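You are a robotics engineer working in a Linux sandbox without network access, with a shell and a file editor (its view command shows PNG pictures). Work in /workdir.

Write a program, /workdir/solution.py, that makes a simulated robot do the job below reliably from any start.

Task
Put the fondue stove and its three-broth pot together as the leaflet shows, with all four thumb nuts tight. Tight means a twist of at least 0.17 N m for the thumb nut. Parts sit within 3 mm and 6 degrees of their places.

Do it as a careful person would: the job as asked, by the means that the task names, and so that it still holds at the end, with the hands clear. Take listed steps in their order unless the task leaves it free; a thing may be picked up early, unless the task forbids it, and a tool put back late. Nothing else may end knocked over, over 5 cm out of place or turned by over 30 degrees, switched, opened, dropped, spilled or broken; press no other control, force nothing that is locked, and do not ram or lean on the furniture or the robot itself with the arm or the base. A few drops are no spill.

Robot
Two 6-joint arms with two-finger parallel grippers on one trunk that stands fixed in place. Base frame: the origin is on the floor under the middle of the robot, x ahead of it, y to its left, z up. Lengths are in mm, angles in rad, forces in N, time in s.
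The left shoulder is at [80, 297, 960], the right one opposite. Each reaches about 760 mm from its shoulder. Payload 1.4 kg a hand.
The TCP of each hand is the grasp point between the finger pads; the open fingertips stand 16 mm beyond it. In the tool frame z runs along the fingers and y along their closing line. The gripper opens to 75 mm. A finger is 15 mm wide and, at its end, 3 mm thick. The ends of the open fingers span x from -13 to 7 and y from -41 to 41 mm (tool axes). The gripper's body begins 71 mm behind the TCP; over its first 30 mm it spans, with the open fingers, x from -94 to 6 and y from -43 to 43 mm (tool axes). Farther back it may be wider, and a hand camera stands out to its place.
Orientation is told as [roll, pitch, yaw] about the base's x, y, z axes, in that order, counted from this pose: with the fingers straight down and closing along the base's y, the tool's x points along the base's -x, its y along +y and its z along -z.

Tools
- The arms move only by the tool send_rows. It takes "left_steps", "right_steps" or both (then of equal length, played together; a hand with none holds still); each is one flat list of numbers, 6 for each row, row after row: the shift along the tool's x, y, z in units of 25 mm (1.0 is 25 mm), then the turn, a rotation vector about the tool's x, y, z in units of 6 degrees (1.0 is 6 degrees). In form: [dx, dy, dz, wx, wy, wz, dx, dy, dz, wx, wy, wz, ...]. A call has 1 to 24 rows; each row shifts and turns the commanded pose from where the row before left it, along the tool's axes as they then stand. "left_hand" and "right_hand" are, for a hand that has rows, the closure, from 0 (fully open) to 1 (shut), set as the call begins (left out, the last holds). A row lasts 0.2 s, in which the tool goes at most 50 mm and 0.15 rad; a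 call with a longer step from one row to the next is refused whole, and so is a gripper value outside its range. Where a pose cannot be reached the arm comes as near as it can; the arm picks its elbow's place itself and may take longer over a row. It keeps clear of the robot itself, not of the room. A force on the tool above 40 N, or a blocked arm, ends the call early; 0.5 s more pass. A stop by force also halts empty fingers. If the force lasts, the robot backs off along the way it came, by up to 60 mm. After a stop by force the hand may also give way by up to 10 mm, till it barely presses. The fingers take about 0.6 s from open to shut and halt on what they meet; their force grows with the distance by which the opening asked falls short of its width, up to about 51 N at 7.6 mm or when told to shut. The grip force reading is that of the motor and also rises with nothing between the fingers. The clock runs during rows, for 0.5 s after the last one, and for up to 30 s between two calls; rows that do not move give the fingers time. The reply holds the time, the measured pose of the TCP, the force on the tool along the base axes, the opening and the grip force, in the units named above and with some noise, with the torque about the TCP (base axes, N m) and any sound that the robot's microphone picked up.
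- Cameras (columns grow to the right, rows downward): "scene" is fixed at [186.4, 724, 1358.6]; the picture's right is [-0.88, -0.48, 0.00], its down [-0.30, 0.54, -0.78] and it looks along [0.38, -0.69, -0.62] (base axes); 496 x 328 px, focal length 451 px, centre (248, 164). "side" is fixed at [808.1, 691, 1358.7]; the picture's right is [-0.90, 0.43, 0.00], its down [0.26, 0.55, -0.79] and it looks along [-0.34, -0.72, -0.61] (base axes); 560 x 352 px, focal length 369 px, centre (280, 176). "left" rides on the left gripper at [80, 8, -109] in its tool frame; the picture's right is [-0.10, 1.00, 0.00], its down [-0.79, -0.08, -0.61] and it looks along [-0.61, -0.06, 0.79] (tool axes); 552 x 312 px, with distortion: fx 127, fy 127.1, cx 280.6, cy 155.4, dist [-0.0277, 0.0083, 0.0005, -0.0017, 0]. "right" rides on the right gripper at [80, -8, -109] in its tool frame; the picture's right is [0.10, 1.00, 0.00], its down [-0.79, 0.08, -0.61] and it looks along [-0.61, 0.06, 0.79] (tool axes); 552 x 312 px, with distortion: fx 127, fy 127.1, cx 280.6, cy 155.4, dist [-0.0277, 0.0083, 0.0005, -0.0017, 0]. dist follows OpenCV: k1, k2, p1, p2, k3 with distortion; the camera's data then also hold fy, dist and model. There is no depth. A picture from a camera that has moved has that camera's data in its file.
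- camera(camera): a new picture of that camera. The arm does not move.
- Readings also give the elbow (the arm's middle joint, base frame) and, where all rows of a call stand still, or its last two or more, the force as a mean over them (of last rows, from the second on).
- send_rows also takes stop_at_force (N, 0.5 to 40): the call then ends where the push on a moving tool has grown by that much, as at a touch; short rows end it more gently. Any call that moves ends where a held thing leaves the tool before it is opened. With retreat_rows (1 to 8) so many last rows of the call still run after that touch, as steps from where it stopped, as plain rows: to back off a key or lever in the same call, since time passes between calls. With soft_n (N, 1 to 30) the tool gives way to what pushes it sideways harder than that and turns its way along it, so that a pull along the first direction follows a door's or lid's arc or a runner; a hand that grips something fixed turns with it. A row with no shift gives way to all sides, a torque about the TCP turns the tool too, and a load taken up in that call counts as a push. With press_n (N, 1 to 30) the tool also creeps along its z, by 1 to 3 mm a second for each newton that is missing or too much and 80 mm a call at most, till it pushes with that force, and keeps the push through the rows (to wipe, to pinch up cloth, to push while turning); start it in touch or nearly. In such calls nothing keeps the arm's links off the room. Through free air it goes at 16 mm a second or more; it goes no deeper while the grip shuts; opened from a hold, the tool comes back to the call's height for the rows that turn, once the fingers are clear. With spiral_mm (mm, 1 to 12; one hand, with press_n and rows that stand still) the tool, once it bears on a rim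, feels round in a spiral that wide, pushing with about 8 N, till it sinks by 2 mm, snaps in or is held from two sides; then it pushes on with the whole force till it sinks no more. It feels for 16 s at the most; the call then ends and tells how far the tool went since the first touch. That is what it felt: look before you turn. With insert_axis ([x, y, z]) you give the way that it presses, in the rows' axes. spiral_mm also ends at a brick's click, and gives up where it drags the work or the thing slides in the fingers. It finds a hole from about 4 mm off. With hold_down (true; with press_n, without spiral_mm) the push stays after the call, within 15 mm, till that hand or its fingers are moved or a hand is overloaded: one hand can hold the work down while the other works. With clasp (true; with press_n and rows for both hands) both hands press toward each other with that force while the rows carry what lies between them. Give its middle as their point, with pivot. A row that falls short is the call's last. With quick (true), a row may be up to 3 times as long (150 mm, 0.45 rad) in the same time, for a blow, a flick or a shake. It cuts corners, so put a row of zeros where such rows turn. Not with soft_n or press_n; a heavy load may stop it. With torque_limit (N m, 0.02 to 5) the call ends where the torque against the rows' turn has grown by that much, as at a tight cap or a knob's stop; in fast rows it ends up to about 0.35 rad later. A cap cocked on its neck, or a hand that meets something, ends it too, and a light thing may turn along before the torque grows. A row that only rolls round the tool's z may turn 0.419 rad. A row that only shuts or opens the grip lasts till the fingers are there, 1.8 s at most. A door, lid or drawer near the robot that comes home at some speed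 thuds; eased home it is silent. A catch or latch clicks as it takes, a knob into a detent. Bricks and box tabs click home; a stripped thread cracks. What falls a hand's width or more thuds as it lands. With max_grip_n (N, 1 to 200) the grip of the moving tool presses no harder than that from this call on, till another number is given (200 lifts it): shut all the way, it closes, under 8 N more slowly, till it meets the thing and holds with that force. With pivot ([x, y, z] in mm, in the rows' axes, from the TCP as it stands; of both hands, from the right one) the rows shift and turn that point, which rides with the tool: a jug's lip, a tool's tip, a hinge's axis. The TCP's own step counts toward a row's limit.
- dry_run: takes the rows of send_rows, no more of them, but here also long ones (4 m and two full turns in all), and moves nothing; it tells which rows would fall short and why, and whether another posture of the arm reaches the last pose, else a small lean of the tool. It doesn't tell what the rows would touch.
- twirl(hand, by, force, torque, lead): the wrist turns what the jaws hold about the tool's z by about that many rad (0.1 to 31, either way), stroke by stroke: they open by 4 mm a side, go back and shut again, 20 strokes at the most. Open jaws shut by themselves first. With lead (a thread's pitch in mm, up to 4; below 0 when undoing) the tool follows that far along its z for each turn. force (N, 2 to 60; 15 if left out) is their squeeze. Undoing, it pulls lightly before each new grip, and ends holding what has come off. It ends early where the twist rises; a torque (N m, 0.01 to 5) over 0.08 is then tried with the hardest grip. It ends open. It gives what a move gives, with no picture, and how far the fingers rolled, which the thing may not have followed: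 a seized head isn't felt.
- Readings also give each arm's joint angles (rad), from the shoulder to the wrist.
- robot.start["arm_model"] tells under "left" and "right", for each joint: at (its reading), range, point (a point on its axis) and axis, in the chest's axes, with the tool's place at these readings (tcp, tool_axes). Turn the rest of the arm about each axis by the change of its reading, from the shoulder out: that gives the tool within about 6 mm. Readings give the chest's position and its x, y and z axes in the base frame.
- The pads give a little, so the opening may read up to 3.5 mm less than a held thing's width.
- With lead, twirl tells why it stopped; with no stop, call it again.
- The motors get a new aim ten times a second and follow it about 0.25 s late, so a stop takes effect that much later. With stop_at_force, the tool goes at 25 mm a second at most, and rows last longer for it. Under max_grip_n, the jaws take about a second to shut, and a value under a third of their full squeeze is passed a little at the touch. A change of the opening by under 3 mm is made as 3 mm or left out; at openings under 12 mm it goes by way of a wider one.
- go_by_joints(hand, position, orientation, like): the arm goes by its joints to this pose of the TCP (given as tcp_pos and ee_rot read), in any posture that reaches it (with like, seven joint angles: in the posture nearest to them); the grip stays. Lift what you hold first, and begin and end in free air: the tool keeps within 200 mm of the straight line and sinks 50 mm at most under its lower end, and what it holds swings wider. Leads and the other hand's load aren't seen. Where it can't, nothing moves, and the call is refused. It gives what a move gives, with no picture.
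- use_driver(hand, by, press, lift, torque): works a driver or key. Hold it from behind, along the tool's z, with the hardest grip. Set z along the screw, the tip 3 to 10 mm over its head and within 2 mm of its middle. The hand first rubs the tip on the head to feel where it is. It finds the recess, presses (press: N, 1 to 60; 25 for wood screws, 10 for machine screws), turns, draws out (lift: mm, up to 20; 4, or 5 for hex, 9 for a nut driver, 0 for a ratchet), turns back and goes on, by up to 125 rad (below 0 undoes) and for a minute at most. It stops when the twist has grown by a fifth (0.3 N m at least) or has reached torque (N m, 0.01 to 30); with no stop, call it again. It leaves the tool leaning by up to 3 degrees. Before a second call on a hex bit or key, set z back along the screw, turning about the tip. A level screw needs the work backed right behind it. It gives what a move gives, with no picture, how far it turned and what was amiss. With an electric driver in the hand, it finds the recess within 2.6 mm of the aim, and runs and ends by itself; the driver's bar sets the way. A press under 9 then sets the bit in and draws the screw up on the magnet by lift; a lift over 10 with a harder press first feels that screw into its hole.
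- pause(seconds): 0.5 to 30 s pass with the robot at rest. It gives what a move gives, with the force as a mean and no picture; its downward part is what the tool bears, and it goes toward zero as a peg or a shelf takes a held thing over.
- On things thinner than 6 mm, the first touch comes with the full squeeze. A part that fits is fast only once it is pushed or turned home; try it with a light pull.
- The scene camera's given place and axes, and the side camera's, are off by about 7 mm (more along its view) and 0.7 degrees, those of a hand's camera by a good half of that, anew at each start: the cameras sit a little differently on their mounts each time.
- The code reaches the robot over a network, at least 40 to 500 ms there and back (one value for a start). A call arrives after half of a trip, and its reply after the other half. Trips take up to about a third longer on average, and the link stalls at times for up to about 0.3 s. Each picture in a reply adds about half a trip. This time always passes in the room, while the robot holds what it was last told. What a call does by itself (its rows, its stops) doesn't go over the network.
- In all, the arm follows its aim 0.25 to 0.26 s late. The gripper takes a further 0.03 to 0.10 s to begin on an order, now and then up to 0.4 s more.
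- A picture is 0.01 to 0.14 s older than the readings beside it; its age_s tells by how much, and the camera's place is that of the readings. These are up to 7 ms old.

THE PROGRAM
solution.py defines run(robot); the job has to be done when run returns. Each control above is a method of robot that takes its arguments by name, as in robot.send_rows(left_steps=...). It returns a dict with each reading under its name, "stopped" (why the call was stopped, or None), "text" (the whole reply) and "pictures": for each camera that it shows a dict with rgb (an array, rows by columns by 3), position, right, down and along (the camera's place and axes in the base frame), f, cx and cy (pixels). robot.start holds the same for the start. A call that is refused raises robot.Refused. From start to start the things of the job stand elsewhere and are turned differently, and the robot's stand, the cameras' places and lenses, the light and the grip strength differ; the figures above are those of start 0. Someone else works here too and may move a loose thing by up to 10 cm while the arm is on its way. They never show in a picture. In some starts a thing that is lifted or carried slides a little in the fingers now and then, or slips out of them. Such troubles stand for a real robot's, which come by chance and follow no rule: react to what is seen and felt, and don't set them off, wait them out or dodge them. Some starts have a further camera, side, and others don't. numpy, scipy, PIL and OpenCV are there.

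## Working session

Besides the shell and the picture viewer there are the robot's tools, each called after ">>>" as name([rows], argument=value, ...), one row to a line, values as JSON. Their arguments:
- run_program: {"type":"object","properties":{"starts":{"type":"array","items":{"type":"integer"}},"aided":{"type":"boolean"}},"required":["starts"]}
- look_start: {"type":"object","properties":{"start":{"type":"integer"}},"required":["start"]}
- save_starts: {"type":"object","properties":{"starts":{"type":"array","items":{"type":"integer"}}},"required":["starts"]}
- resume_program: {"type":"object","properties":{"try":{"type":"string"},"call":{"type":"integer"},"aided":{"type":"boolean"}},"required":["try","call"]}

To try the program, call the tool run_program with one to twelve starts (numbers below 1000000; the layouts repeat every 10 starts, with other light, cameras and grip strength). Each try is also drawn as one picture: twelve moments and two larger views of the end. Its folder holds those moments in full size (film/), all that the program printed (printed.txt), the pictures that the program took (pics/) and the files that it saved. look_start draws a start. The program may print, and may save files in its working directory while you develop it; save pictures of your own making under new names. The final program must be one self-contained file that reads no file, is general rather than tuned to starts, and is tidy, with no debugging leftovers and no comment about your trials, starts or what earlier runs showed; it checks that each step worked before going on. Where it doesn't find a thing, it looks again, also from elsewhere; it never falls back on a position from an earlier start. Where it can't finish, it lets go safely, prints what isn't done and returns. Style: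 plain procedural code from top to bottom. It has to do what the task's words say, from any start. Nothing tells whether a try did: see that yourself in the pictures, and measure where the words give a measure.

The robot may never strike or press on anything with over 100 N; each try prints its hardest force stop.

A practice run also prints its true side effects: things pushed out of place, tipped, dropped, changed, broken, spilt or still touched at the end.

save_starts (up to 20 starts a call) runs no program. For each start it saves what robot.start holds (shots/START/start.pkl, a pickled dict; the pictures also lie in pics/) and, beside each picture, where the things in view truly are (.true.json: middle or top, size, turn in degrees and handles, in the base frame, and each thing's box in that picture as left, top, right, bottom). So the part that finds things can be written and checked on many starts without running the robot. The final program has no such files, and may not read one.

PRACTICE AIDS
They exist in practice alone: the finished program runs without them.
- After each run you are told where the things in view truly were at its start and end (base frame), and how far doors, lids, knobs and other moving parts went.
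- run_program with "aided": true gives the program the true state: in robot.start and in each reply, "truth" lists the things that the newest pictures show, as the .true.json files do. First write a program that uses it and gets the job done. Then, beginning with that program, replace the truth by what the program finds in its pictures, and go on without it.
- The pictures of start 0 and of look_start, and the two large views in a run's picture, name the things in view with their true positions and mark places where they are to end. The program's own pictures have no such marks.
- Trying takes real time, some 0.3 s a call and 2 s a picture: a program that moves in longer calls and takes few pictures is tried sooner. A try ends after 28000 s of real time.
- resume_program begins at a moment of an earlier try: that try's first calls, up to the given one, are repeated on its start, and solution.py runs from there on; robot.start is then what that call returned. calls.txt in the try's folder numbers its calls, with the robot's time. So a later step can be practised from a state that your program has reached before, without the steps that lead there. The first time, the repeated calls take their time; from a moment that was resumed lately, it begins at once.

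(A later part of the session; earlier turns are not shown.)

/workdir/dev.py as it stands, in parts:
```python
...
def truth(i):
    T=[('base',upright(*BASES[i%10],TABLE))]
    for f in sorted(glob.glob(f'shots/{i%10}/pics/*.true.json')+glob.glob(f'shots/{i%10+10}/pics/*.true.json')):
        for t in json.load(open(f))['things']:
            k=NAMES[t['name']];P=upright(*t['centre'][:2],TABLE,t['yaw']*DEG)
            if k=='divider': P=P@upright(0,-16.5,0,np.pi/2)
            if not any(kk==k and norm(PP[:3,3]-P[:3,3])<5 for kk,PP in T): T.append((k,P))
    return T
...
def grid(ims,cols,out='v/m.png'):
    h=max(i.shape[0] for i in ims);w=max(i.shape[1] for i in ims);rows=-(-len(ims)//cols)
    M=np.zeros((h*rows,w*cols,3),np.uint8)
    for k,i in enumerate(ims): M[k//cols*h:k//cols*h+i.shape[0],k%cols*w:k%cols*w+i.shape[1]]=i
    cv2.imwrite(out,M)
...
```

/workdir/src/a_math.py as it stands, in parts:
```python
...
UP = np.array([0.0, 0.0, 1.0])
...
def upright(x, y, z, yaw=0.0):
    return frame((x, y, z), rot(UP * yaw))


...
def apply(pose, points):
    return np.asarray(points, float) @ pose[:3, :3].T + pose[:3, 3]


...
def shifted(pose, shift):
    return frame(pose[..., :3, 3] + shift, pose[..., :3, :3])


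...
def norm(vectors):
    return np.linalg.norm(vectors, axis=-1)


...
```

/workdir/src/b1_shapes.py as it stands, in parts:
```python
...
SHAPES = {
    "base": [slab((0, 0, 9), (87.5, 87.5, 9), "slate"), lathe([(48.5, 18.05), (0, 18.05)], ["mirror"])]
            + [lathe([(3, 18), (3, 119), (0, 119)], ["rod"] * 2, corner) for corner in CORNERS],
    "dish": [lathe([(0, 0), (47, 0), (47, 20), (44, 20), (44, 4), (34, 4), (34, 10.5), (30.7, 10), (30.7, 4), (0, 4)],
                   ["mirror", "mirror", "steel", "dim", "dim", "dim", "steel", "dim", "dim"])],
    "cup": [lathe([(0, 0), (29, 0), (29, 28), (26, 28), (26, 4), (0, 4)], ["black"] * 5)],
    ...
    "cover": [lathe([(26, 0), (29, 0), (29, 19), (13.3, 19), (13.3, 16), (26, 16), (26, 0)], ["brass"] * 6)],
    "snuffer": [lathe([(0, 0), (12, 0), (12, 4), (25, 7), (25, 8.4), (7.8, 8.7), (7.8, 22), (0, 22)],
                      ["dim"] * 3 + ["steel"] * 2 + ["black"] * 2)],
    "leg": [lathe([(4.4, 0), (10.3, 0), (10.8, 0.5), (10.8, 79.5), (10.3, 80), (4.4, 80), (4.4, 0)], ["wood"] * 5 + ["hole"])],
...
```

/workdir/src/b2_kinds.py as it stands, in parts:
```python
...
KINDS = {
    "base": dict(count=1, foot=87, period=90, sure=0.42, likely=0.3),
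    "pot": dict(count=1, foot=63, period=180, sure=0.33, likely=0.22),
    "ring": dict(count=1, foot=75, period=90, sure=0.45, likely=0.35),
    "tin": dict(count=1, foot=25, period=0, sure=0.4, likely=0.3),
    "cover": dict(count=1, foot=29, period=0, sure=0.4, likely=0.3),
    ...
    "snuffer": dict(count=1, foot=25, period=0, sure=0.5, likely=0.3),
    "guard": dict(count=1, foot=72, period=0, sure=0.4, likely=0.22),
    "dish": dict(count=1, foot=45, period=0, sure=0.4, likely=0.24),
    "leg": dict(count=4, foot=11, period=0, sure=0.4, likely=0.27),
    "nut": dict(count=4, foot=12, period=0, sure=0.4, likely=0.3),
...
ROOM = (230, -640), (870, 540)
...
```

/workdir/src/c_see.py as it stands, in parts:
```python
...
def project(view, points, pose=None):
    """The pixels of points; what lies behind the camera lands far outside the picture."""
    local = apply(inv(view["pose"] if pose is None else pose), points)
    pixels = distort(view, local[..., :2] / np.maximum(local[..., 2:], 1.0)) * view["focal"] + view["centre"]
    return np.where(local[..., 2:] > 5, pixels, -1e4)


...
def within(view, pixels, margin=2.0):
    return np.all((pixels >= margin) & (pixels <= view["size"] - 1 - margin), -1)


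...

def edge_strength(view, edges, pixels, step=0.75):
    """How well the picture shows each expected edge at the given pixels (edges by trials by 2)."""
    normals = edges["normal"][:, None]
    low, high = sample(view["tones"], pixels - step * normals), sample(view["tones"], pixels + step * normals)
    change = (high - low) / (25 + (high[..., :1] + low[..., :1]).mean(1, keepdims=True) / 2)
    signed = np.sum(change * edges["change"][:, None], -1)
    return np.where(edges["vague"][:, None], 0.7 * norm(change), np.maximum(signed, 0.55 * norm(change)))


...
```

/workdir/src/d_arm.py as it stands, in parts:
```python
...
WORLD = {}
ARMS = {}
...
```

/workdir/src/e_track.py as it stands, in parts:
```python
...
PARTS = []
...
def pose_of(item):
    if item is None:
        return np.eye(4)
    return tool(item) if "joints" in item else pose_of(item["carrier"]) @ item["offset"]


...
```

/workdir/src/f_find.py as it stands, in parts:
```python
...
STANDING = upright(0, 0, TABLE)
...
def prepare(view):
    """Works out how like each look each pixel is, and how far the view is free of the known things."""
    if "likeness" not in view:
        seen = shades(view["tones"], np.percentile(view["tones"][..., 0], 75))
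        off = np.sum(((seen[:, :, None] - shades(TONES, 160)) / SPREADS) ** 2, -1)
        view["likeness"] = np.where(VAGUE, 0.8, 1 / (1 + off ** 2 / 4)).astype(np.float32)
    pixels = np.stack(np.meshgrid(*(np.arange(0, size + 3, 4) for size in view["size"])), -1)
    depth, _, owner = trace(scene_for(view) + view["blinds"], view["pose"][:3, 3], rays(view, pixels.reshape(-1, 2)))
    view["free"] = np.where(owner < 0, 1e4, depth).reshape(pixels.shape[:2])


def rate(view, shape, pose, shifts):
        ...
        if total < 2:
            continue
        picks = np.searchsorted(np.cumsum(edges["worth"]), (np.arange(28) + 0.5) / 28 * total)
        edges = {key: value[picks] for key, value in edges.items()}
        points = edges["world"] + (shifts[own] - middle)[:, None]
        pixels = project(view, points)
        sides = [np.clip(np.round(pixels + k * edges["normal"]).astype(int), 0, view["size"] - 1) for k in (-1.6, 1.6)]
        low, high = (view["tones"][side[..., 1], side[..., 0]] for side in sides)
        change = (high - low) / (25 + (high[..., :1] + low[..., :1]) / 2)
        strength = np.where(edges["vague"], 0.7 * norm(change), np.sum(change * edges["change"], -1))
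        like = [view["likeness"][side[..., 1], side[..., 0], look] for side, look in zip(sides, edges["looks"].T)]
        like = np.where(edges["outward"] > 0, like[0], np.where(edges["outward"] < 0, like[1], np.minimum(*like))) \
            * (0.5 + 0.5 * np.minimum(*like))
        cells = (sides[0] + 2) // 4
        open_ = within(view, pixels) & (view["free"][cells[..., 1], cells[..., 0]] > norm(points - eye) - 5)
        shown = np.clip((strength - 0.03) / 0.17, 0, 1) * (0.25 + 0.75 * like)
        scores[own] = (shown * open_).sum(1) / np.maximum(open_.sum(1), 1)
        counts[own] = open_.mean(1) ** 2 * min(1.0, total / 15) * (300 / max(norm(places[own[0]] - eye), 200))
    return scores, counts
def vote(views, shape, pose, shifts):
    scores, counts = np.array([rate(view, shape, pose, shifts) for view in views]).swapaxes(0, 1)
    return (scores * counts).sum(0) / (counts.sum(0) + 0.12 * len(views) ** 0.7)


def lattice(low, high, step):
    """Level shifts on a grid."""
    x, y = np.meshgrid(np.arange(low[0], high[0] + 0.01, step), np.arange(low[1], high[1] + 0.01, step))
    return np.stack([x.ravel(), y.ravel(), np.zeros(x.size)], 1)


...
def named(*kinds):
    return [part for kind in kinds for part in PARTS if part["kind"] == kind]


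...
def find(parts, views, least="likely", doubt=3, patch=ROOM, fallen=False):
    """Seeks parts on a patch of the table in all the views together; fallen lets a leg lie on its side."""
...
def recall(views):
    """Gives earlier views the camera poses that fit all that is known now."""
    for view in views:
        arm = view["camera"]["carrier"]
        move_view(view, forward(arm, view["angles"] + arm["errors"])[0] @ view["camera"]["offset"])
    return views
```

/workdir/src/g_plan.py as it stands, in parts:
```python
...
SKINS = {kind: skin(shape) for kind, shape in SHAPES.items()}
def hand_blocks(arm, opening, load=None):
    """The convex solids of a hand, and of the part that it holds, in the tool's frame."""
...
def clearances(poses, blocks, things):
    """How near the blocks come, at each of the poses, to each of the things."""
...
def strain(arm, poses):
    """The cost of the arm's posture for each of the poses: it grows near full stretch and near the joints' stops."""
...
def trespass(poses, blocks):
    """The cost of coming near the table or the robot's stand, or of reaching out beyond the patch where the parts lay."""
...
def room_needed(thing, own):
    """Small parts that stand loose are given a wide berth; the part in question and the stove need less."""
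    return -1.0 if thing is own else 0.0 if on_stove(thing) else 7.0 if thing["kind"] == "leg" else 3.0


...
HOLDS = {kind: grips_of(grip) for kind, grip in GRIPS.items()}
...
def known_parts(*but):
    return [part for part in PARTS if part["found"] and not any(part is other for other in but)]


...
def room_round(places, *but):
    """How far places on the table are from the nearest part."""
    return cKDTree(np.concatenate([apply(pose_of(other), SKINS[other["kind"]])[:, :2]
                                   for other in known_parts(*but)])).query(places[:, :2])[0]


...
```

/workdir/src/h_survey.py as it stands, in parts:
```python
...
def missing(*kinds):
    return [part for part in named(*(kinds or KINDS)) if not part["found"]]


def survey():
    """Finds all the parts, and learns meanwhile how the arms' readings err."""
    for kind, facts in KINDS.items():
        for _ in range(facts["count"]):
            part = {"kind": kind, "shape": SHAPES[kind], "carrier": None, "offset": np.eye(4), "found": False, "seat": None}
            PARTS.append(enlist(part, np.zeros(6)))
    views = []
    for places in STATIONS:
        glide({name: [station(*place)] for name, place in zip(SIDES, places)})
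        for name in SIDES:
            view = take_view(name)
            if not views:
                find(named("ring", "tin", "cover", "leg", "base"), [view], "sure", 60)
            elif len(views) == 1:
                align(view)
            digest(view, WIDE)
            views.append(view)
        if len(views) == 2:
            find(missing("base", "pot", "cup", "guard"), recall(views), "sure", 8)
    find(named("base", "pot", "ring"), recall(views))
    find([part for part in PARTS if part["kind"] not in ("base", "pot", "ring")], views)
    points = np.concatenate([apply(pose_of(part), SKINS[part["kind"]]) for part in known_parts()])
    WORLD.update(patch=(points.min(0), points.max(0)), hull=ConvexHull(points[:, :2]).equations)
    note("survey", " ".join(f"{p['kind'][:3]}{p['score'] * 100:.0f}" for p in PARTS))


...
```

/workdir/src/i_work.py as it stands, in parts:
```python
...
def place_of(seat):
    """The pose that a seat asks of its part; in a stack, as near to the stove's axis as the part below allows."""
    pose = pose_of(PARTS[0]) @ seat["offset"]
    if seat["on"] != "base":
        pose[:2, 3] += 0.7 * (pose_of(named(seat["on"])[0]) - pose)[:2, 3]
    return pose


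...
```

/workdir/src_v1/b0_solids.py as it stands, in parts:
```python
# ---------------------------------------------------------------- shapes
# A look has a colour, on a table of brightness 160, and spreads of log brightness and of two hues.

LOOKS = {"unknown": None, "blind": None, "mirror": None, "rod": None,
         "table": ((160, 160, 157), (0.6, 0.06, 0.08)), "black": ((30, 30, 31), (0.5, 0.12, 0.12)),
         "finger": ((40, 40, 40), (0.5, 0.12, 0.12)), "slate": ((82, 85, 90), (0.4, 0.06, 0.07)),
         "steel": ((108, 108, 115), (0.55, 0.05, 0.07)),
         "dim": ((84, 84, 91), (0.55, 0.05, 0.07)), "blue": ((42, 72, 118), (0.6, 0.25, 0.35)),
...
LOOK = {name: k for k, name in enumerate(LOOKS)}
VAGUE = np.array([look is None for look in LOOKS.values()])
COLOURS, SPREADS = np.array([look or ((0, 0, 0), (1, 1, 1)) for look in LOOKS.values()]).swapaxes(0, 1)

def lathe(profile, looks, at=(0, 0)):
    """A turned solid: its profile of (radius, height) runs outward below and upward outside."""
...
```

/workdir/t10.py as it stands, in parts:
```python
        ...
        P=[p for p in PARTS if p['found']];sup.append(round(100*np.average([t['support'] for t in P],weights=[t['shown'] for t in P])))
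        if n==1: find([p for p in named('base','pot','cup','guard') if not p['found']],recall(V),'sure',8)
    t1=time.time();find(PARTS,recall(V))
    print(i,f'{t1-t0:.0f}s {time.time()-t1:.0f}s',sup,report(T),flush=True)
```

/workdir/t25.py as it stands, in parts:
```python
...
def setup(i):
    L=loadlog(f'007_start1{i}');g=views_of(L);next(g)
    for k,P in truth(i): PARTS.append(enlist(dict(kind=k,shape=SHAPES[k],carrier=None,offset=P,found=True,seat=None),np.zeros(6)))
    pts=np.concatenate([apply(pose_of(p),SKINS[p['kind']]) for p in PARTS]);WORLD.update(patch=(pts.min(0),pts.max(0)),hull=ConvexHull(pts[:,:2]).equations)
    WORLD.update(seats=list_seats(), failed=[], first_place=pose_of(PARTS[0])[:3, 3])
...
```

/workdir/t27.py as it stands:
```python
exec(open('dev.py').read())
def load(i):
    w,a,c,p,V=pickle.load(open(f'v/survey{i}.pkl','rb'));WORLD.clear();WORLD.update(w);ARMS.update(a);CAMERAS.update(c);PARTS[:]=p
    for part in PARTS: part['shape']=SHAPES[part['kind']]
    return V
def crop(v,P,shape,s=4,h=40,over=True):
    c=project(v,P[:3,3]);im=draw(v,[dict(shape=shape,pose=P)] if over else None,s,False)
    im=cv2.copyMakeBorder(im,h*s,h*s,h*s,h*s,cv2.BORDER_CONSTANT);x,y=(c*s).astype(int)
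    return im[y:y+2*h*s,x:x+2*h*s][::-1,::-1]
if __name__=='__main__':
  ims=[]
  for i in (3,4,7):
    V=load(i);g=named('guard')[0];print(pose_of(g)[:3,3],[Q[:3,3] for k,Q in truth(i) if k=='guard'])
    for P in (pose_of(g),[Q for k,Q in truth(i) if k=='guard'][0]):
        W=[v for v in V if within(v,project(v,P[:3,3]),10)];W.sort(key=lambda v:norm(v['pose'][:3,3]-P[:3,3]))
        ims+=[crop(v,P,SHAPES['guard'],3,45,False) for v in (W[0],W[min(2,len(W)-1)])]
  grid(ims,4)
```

View /workdir/v/m.png

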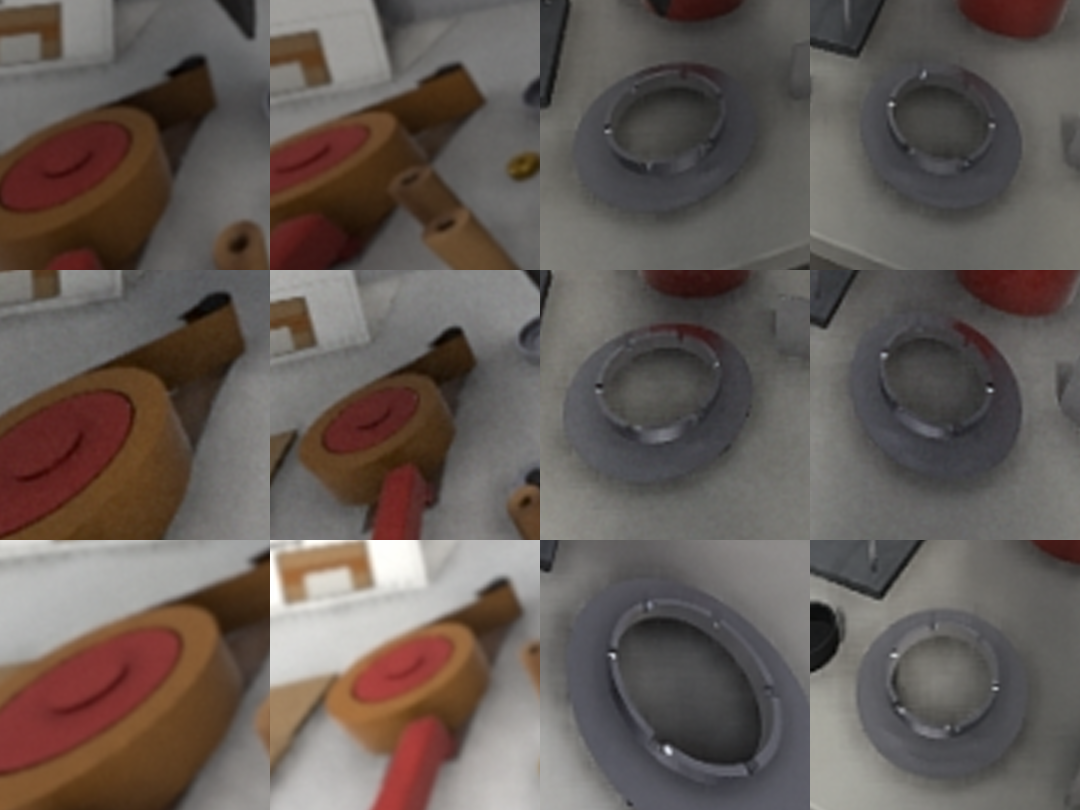

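```bash
cd /workdir; export OMP_NUM_THREADS=1 OPENBLAS_NUM_THREADS=1
python - <<'E'
s=open('src/b0_solids.py').read()
s=s.replace('''# A look has a colour, on a table of brightness 160, and spreads of log brightness and of two hues.

LOOKS = {"unknown": None, "blind": None, "mirror": None, "rod": None,
''','''# A look has a colour, on a table of brightness 160, and spreads of log brightness and of two hues.
# The first four are vague: they may be brighter or darker than what lies beside them.

LOOKS = {"unknown": ((100, 100, 100), (9, 9, 9)), "blind": ((100, 100, 100), (9, 9, 9)),
         "mirror": ((105, 105, 112), (0.9, 0.07, 0.09)), "rod": ((105, 105, 112), (0.9, 0.07, 0.09)),
''')
s=s.replace('''VAGUE = np.array([look is None for look in LOOKS.values()])
COLOURS, SPREADS = np.array([look or ((0, 0, 0), (1, 1, 1)) for look in LOOKS.values()]).swapaxes(0, 1)''','''VAGUE = np.arange(len(LOOKS)) < 4
COLOURS, SPREADS = np.array(list(LOOKS.values())).swapaxes(0, 1)''')
open('src/b0_solids.py','w').write(s)
s=open('src/f_find.py').read()
s=s.replace('np.where(VAGUE, 0.8, 1 / (1 + off ** 2 / 4)).astype(np.float32)','(1 / (1 + off ** 2 / 4)).astype(np.float32)')
open('src/f_find.py','w').write(s)
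E
cat > t28.py <<'E'
# scores of true and best false place per kind
exec(open('t27.py').read().split("if __name__")[0])
kinds=sys.argv[1].split(',')
for i in map(int,sys.argv[2:]):
    V=load(i);T=truth(i);o=''
    for v in V: v.pop('likeness',None)
    for p in PARTS:
        if p['kind'] in('guard',): p['found']=False
    off=np.median([pose_of(p)[:3,3]-min([Q for k,Q in T if k==p['kind']],key=lambda Q:norm(Q[:3,3]-pose_of(p)[:3,3]))[:3,3] for p in PARTS if p['found']],0)
    for v in V: prepare(v)
    for kind in kinds:
        part=named(kind)[0];part['found']=False;Q=[shifted(Q,off) for k,Q in T if k==kind]
        sh=lattice(*ROOM,4);sc=vote(V,part['shape'][:1],STANDING,sh);d=np.min([norm(sh[:,:2]-q[:2,3]) for q in Q],0)
        for k,q in T:
            if k!=kind and k in('base','pot','ring','tin','cover','cup','leg'): sc[norm(sh[:,:2]-q[:2,3]-off[:2])<KINDS[k]['foot']+KINDS[kind]['foot']-6]=0
        near=sh[np.where(d<20,sc,0).argmax()]+lattice((-4,-4),(4,4),4/3);t=vote(V,part['shape'],STANDING,near).max()
        far=sh[np.where(d>25,sc,0).argmax()];f=vote(V,part['shape'],STANDING,far+lattice((-4,-4),(4,4),4/3)).max()
        k=min(T,key=lambda t:norm(t[1][:2,3]-far[:2]))
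        o+=f" {kind} {t:.2f}/{f:.2f} {k[0] if norm(k[1][:2,3]-far[:2])<50 else far[:2]}"
    print(i,o,flush=True)
E
python t28.py guard,dish,snuffer 0 1 2 3 4 & python t28.py guard,dish,snuffer 5 6 7 8 9; wait
```

```text
5  guard 0.39/0.29 dish dish 0.41/0.19 dish snuffer 0.67/0.37 dish
0  guard 0.42/0.29 dish dish 0.42/0.25 dish snuffer 0.73/0.36 dish
6  guard 0.41/0.24 dish dish 0.44/0.22 dish snuffer 0.43/0.28 dish
1  guard 0.47/0.30 dish dish 0.40/0.24 dish snuffer 0.68/0.35 [714. 432.]
7  guard 0.39/0.31 dish dish 0.43/0.29 dish snuffer 0.81/0.34 dish
2  guard 0.38/0.30 dish dish 0.38/0.23 dish snuffer 0.76/0.35 dish
8  guard 0.42/0.36 dish dish 0.41/0.27 dish snuffer 0.61/0.38 dish
3  guard 0.36/0.29 dish dish 0.39/0.24 dish snuffer 0.79/0.41 dish
9  guard 0.41/0.25 dish dish 0.44/0.23 guard snuffer 0.55/0.30 dish
4  guard 0.36/0.33 dish dish 0.44/0.30 dish snuffer 0.40/0.43 [718. 332.]
```

```bash
cd /workdir; export OMP_NUM_THREADS=1 OPENBLAS_NUM_THREADS=1
cat > t29.py <<'E'
exec(open('t27.py').read().split("if __name__")[0])
ims=[]
for i in (4,6,9,3):
    V=load(i);P=[Q for k,Q in truth(i) if k=='snuffer'][0]
    W=[v for v in V if within(v,project(v,P[:3,3]),10)];W.sort(key=lambda v:norm(v['pose'][:3,3]-P[:3,3]))
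    ims+=[crop(v,P,SHAPES['snuffer'],5,20,False) for v in W[:5]];ims+=[ims[-1]*0]*(-len(ims)%5)
grid(ims,5)
E
python t29.py
```

```text
(no output)
```

View /workdir/v/m.png

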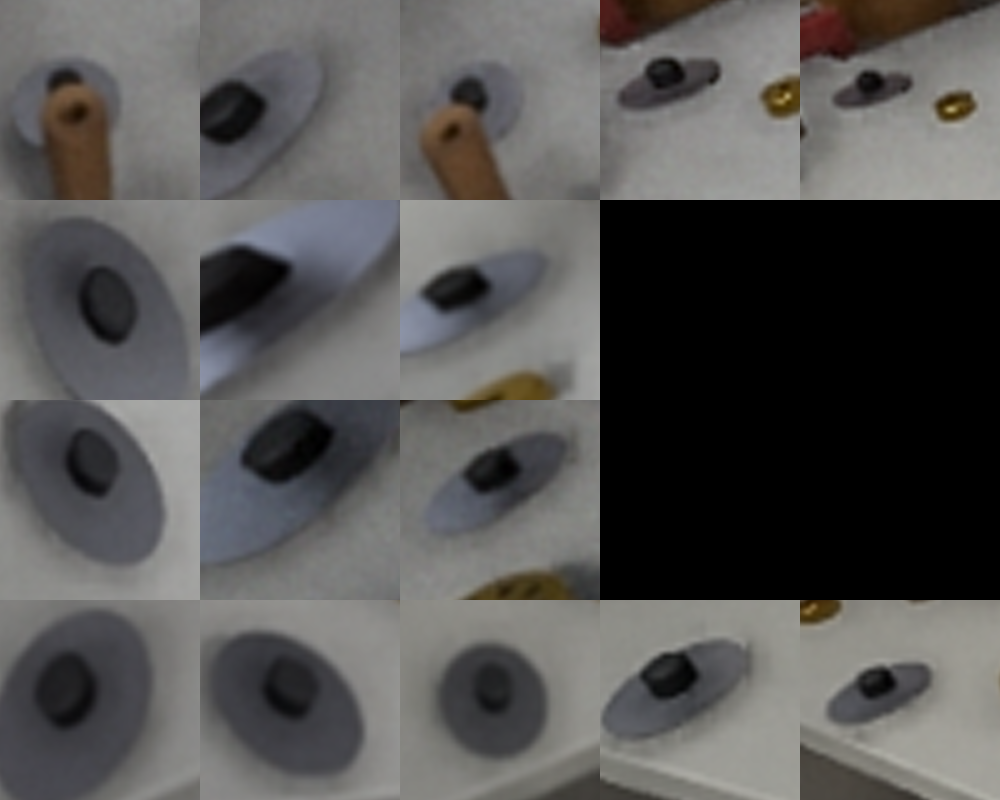

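```bash
cd /workdir; export OMP_NUM_THREADS=1 OPENBLAS_NUM_THREADS=1
python - <<'E'
s=open('src/b1_shapes.py').read()
s=s.replace('''    "snuffer": [lathe([(0, 0), (12, 0), (12, 4), (25, 7), (25, 8.4), (7.8, 8.7), (7.8, 22), (0, 22)],
                      ["dim"] * 3 + ["steel"] * 2 + ["black"] * 2)],''','''    "snuffer": [lathe([(7.8, 8.7), (7.8, 22), (0, 22)], ["black"] * 2),
                lathe([(0, 0), (12, 0), (12, 4), (25, 7), (25, 8.4), (0, 8.8)], ["dim"] * 3 + ["steel"] * 2)],''')
open('src/b1_shapes.py','w').write(s)
s=open('src/b2_kinds.py').read()
g='''    "guard": dict(count=1, foot=72, period=0, sure=0.4, likely=0.22),
'''
d='''    "dish": dict(count=1, foot=45, period=0, sure=0.4, likely=0.24),
'''
s=s.replace(g+d,d+g)
open('src/b2_kinds.py','w').write(s)
s=open('src/f_find.py').read()
s=s.replace('''        change = (high - low) / (25 + (high[..., :1] + low[..., :1]) / 2)
        strength = np.where(edges["vague"], 0.7 * norm(change), np.sum(change * edges["change"], -1))
''','''        strength = contrast((high - low) / (25 + (high[..., :1] + low[..., :1]) / 2), edges["change"], edges["vague"])
''')
open('src/f_find.py','w').write(s)
s=open('src/c_see.py').read()
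s=s.replace('''def edge_strength(''','''def contrast(change, expected, vague):
    """How strongly a change of colour speaks for an edge; it counts most where it goes the expected way."""
    return np.where(vague, 0.7 * norm(change), np.maximum(np.sum(change * expected, -1), 0.55 * norm(change)))


def edge_strength(''')
s=s.replace('''    signed = np.sum(change * edges["change"][:, None], -1)
    return np.where(edges["vague"][:, None], 0.7 * norm(change), np.maximum(signed, 0.55 * norm(change)))''','''    return contrast(change, edges["change"][:, None], edges["vague"][:, None])''')
open('src/c_see.py','w').write(s)
s=open('src/h_survey.py').read()
s=s.replace('missing("base", "pot", "cup", "guard")','missing("base", "pot", "cup")')
open('src/h_survey.py','w').write(s)
s=open('t10.py').read()
s=s.replace("named('base','pot','cup','guard')","named('base','pot','cup')").replace("find(PARTS,recall(V))","find(named('base','pot','ring'),recall(V));find([p for p in PARTS if p['kind'] not in('base','pot','ring')],V)")
open('t10.py','w').write(s)
E
python t10.py 0 1 2 3 4 > v/a.txt & python t10.py 5 6 7 8 9 > v/b.txt; wait; cat v/a.txt v/b.txt | cut -d']' -f2-
```

```text
 [-0. -0.] ba49,0d po33,-1d ri69,1d ti53 co53 cu50 sn68 di46 gu42 le54 le51 le51 le48 nu56 nu56 nu54 nu50! di41,0d 
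 [-4. 12.] ba55,0d po37:13,5d ri69,-1d ti59 co54 cu66 sn66 di45 gu46:9 le56 le55 le51 le42 nu60 nu53! nu51:7 nu50 di46:11,2d 
 [-6. 14.] ba49:7,0d po41:14,-2d ri64,0d ti60:7 co57 cu69 sn57 di43:7 gu39:10 le59 le59 le55 le49 nu63! nu59 nu57 nu51:8 di54:14,6d 
 [1. 8.] ba56,0d po41:7,5d ri70,0d ti55 co56 cu73 sn71 di43 gu37 le60 le60 le55 le50 nu58 nu57 nu54 nu52! di49,1d 
 [ 0. 12.] ba50,0d po39:16,-1d ri67,1d ti61 co54 cu64:8 sn47! di29:24 gu36:11 le58 le55:7 le54 le52 nu59! nu59 nu56 nu50:8 di50:13,2d 
 [-7. -1.] ba51,0d po42,3d ri71,0d ti59 co55 cu73 sn65 di43 gu39 le62 le60 le59 le59 nu60! nu58 nu57 nu51 di48:6,2d 
 [-3.  4.] ba56,0d po33,-2d ri72,-2d ti58 co49 cu62 sn50 di47 gu41 le54 le52 le51 le50 nu56 nu52! nu52 nu25- di48,1d 
 [-3. -4.] ba55,0d po40,1d ri65,1d ti59 co53 cu69 sn73 di49 gu40 le53 le51 le50 le46 nu52 nu49! nu48 nu39 di47:7,-2d 
 [ 6. -0.] ba51,0d po38,-1d ri65,2d ti58 co54 cu62 sn64 di46 gu40 le60 le55 le54 le51 nu53! nu53 nu52 nu48 di50,-3d 
 [7. 1.] ba55,0d po40,0d ri74,2d ti56 co47 cu52 sn53 di50 gu41 le55 le53 le50 le34:15 nu58 nu57 nu51! nu22- di41,-3d 
```

```bash
cd /workdir; export OMP_NUM_THREADS=1 OPENBLAS_NUM_THREADS=1
python - <<'E'
s=open('src/h_survey.py').read()
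s=s.replace('''    find(named("base", "pot", "ring"), recall(views))
    find([part for part in PARTS if part["kind"] not in ("base", "pot", "ring")], views)
''','''    for kinds in PLAINEST_FIRST:
        find(named(*kinds), recall(views))
''')
s=s.replace('''WIDE = ''','''PLAINEST_FIRST = [("base", "pot", "ring"), ("tin", "cover", "cup", "leg"), ("dish", "guard", "snuffer", "nut", "divider")]
WIDE = ''')
open('src/h_survey.py','w').write(s)
s=open('t10.py').read()
s=s.replace("find(named('base','pot','ring'),recall(V));find([p for p in PARTS if p['kind'] not in('base','pot','ring')],V)","[find(named(*k),recall(V)) for k in PLAINEST_FIRST]")
open('t10.py','w').write(s)
E
python t10.py 4 > v/a.txt & python t10.py 9 > v/b.txt; wait; cat v/a.txt v/b.txt | cut -d']' -f2-; grep -h survey runs/01[23]*/notes.txt; cat t25.py; cat t17.py | head -30
```

```text
 [-0. 12.] ba50,0d po39:16,-1d ri67,1d ti61:6 co54 cu64:8 sn53:8 di47:6 gu36:12 le58 le55:6 le54 le52 nu61 nu59! nu56 nu52:7 di50:14,2d 
 [7. 1.] ba55,0d po40,0d ri74,2d ti56 co47 cu52 sn53 di50 gu41 le55 le53 le50 le34:15 nu58 nu57 nu50! nu19- di41,-3d 
15 survey bas47 pot38 rin65 tin63 cov54 cup68 snu40 gua31 dis20 leg52 leg50 leg48 leg45 nut53 nut51 nut49 nut46 div50
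15 survey bas53 pot30 rin68 tin59 cov45 cup61 snu53 gua37 dis42 leg46 leg45 leg40 leg39 nut46 nut46 nut45 nut39 div46
15 survey bas51 pot35 rin65 tin57 cov47 cup55 snu59 gua28 dis45 leg52 leg49 leg46 leg44 nut50 nut47 nut40 nut32 div40
15 survey bas50 pot34 rin71 tin58 cov47 cup62 snu69 gua27 dis41 leg54 leg53 leg46 leg44 nut54 nut54 nut54 nut49 div47
15 survey bas54 pot30 rin72 tin58 cov49 cup60 snu56 gua40 dis43 leg49 leg47 leg46 leg42 nut51 nut49 nut47 nut43 div44
15 survey bas53 pot37 rin68 tin57 cov48 cup54 snu61 gua33 dis44 leg53 leg48 leg47 leg44 nut51 nut50 nut40 nut34 div42
15 survey bas47 pot38 rin65 tin63 cov53 cup68 snu40 gua30 dis23 leg51 leg51 leg47 leg45 nut52 nut50 nut49 nut44 div50
15 survey bas52 pot30 rin68 tin60 cov43 cup61 snu52 gua37 dis42 leg47 leg44 leg44 leg39 nut45 nut45 nut44 nut41 div47
15 survey bas51 pot35 rin65 tin56 cov46 cup54 snu59 gua28 dis45 leg51 leg48 leg46 leg44 nut49 nut48 nut41 nut32 div41
exec(open('t13.py').read().split("for i in map")[0])
def setup(i):
    L=loadlog(f'007_start1{i}');g=views_of(L);next(g)
    for k,P in truth(i): PARTS.append(enlist(dict(kind=k,shape=SHAPES[k],carrier=None,offset=P,found=True,seat=None),np.zeros(6)))
    pts=np.concatenate([apply(pose_of(p),SKINS[p['kind']]) for p in PARTS]);WORLD.update(patch=(pts.min(0),pts.max(0)),hull=ConvexHull(pts[:,:2]).equations)
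    WORLD.update(seats=list_seats(), failed=[], first_place=pose_of(PARTS[0])[:3, 3])
if __name__=='__main__':
  for i in range(10):
    setup(i);d=named('dish')[0];arm=ARMS['left'];P=pose_of(d)@HOLDS['dish'];pc=pick_costs(d,HOLDS['dish']);pl=place_costs(d,HOLDS['dish'],place_of(WORLD['seats'][0]),24)
    print(i,pose_of(d)[:2,3],'r %.0f'%norm(pose_of(d)[:2,3]-arm['points'][0,:2]),'strain %.1f %.1f'%(strain(arm,P).min(),strain(arm,shifted(P,45*UP)).min()),'pick %.1f'%least(pc),'place',[round(c.min(),1) for c in pl.values()],'near',sorted((round(room_round(pose_of(d)[None,:3,3],*[q for q in PARTS if q is not p])[0]-47),p['kind']) for p in PARTS if p is not d)[:3])
  for tilt in (45,50,55,60,65):
    r=np.arange(640,740,2.);P=frame(np.c_[60+r,300+0*r,0*r+760],aimed(0*r,tilt*DEG));print(tilt,r[np.isfinite(strain(arm,P))].max(initial=0),r[solve(arm,P)[1]<.3].max(initial=0))
exec(open('dev.py').read())
ims=[]
for i in range(10):
    im=np.full((430,520,3),255,np.uint8)
    px=lambda p:(int((560-p[1])*.42),int((900-p[0])*.55))
    for k,P in truth(i):
        for p in apply(P,SKINS[k]): cv2.circle(im,(int((560-p[1])*.42),int((950-p[0])*.42)),1,(0,0,200) if k in('leg','pot','divider') else (90,90,90),-1)
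        cv2.putText(im,k[:3],(int((560-P[1,3])*.42)-10,int((950-P[0,3])*.42)),0,.4,(255,0,0))
    for s in(-1,1):
        for r in(470,600,700): cv2.circle(im,(int((560-s*300)*.42),int((950-60)*.42)),int(r*.42),(0,180,0))
    cv2.putText(im,str(i),(5,20),0,.7,(0,0,0));ims.append(im[40:330])
grid(ims,3)
S=pickle.load(open('shots/0/start.pkl','rb'));print(np.array(S['arm_model']['left']['range'])/DEG)
```

```bash
cd /workdir; export OMP_NUM_THREADS=1 OPENBLAS_NUM_THREADS=1; python t17.py; python t25.py | cut -c1-170
```

```text
[[-148.  173.]
 [ -88.  118.]
 [   0.    0.]
 [   2.  175.]
 [ -88.   88.]
 [   2.  178.]
 [-118.  118.]]
0 [661. 322.] r 601 strain 0.0 0.0 pick 2.1 place [np.float64(1.7), np.float64(1.8)] near [(51, 'ring'), (136, 'leg'), (183, 'leg')]
1 [706. 379.] r 651 strain 0.0 0.0 pick 2.5 place [np.float64(1.9), np.float64(1.8)] near [(48, 'ring'), (80, 'nut'), (137, 'snuffer')]
2 [714. 367.] r 657 strain 0.0 0.0 pick 2.9 place [np.float64(2.2), np.float64(2.2)] near [(43, 'ring'), (75, 'leg'), (127, 'leg')]
3 [734. 280.] r 674 strain 0.0 0.0 pick 4.0 place [np.float64(inf), np.float64(1.9)] near [(48, 'ring'), (55, 'leg'), (124, 'leg')]
4 [709. 278.] r 649 strain 0.0 0.0 pick 2.3 place [np.float64(2.6), np.float64(1.7)] near [(47, 'ring'), (134, 'snuffer'), (151, 'nut')]
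5 [635. 243.] r 578 strain 0.0 0.0 pick 2.4 place [np.float64(3.5), np.float64(1.7)] near [(34, 'leg'), (67, 'leg'), (76, 'ring')]
6 [577. 315.] r 517 strain 0.0 0.0 pick 1.9 place [np.float64(1.7), np.float64(1.6)] near [(48, 'ring'), (79, 'cover'), (114, 'leg')]
7 [742. 328.] r 682 strain 0.0 0.0 pick 3.4 place [np.float64(2.0), np.float64(1.7)] near [(67, 'ring'), (90, 'nut'), (136, 'leg')]
8 [786. 295.] r 726 strain 0.2 0.2 pick inf place [np.float64(2.0), np.float64(1.7)] near [(34, 'ring'), (64, 'leg'), (121, 'nut')]
9 [515. 261.] r 457 strain 0.0 0.0 pick 1.9 place [np.float64(1.7), np.float64(1.6)] near [(36, 'ring'), (83, 'leg'), (110, 'leg')]
45 672.0 674.0
50 688.0 692.0
55 704.0 706.0
60 716.0 720.0
65 728.0 732.0
```

View /workdir/v/m.png

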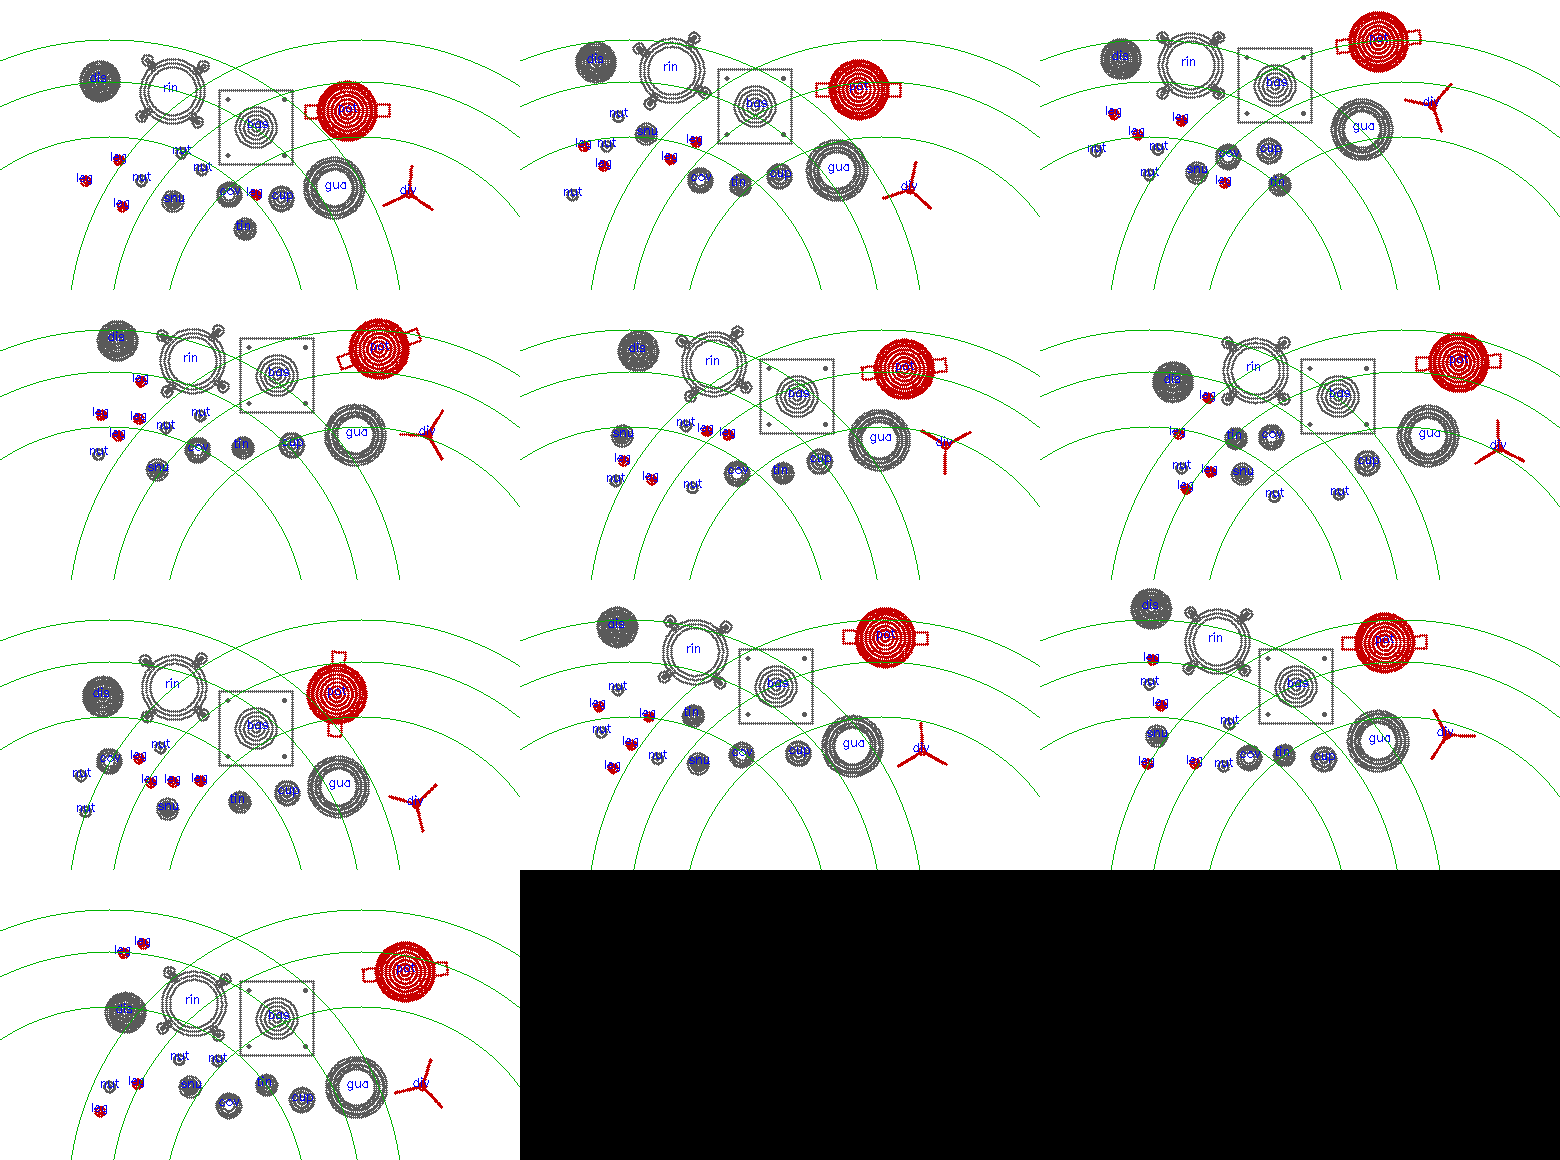

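```bash
cd /workdir; export OMP_NUM_THREADS=1 OPENBLAS_NUM_THREADS=1
cat > t30.py <<'E'
exec(open('t25.py').read().split("if __name__")[0])
def why(arm,poses,opening,things,own,rise,top=8):
    s0=strain(arm,poses);s1=strain(arm,shifted(poses,UP*rise));ok=np.isfinite(s0)&np.isfinite(s1);idx=np.argwhere(ok);print('reachable',np.isfinite(s0).sum(),ok.sum())
    if not ok.any(): return
    b=hand_blocks(arm,opening);ap=np.min([clearances(shifted(poses[ok],UP*z),b,things) for z in(0,18,40)],0);sp=ap-[room_needed(t,own) for t in things];tr=trespass(poses[ok],b)
    for j in np.argsort(-sp.min(1)+100*np.isinf(tr))[:top]: print(idx[j]*[10,5,1],f'strain {s0[ok][j]:.1f} {s1[ok][j]:.1f} tres {tr[j]:.1f}',[(t['kind'],round(x,1)) for t,x in zip(things,sp[j]) if x<4])
if __name__=='__main__':
  setup(3);d=named('dish')[0]
  for sh in ((-45,0,0),(-38,24,0)):
    PARTS[0]['offset']=upright(*(np.array([651,-100,740.])+sh));print(sh,room_round(apply(pose_of(PARTS[0]),SKINS['base']),PARTS[0]).min())
    why(ARMS['left'],place_of(WORLD['seats'][0])@HOLDS['dish'],17,known_parts(d),d,24,4)
  setup(8);d=named('dish')[0];why(ARMS['left'],pose_of(d)@HOLDS['dish'],17,known_parts(),d,45)
  print([(p['kind'],pose_of(p)[:2,3]) for p in named('leg','dish','ring')])
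E
python t30.py; python t13.py 3 8 | cut -c1-700
```

```text
(-45, 0, 0) 4.463238568578288
reachable 91 91
[330  45   1] strain 1.1 1.2 tres 0.0 [('base', np.float64(1.4)), ('tin', np.float64(3.9))]
[310  50   1] strain 1.6 1.8 tres 0.1 [('base', np.float64(1.2))]
[320  50   1] strain 0.6 0.6 tres 0.1 [('base', np.float64(0.3))]
[300  45   0] strain 0.8 0.9 tres 0.0 [('base', np.float64(1.1)), ('tin', np.float64(0.1))]
(-38, 24, 0) 4.939621443300505
reachable 104 101
[320  45   1] strain 1.4 1.6 tres 0.0 [('base', np.float64(2.7))]
[330  45   1] strain 0.7 0.7 tres 0.0 [('base', np.float64(1.4))]
[310  50   1] strain 1.1 1.2 tres 0.1 [('base', np.float64(1.2))]
[300  45   0] strain 0.4 0.5 tres 0.0 [('base', np.float64(1.1))]
reachable 29 29
[340  65   1] strain 1.6 1.2 tres inf [('dish', np.float64(1.0)), ('leg', np.float64(-0.2))]
[350  60   1] strain 1.6 1.4 tres inf [('dish', np.float64(1.3)), ('leg', np.float64(-0.3))]
[340  70   1] strain 0.8 0.6 tres inf [('dish', np.float64(-0.2)), ('leg', np.float64(-0.6))]
[350  65   0] strain 0.9 0.7 tres inf [('dish', np.float64(0.9)), ('leg', np.float64(-4.3))]
[350  70   0] strain 0.5 0.3 tres inf [('dish', np.float64(0.2)), ('leg', np.float64(-5.0))]
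[350  65   1] strain 0.7 0.5 tres inf [('dish', np.float64(1.2)), ('leg', np.float64(-5.7))]
[350  70   1] strain 0.4 0.2 tres inf [('dish', np.float64(0.4)), ('leg', np.float64(-7.5))]
[ 0 65  1] strain 0.5 0.4 tres inf [('dish', np.float64(1.1)), ('leg', np.float64(-9.0)), ('nut', np.float64(-7.9))]
[('leg', array([555., 271.])), ('leg', array([416., 304.])), ('leg', array([664., 292.])), ('leg', array([417., 190.])), ('dish', array([786., 295.])), ('ring', array([708., 137.]))]
3 TROUBLE no grip takes the dish to its place | TROUBLE no grip takes the dish to its place | TROUBLE no grip takes the dish to its place | TROUBLE no grip takes the dish to its place | TROUBLE no grip takes the dish to its place | TROUBLE no grip takes the dish to its place | TROUBLE no grip takes the dish to its place | TROUBLE no grip takes the dish to its place | TROUBLE no grip takes the dish to its place | TROUBLE no grip takes the dish to its place 20s
8 draw base 671 [601 -50] | TROUBLE stub | TROUBLE the dish is out of reach | TROUBLE the dish is out of reach | TROUBLE the dish is out of reach | TROUBLE the dish is out of reach | TROUBLE the dish is out of reach | TROUBLE the dish is out of reach | TROUBLE the dish is out of reach | TROUBLE the dish is out of reach | TROUBLE the dish is out of reach 15s
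```

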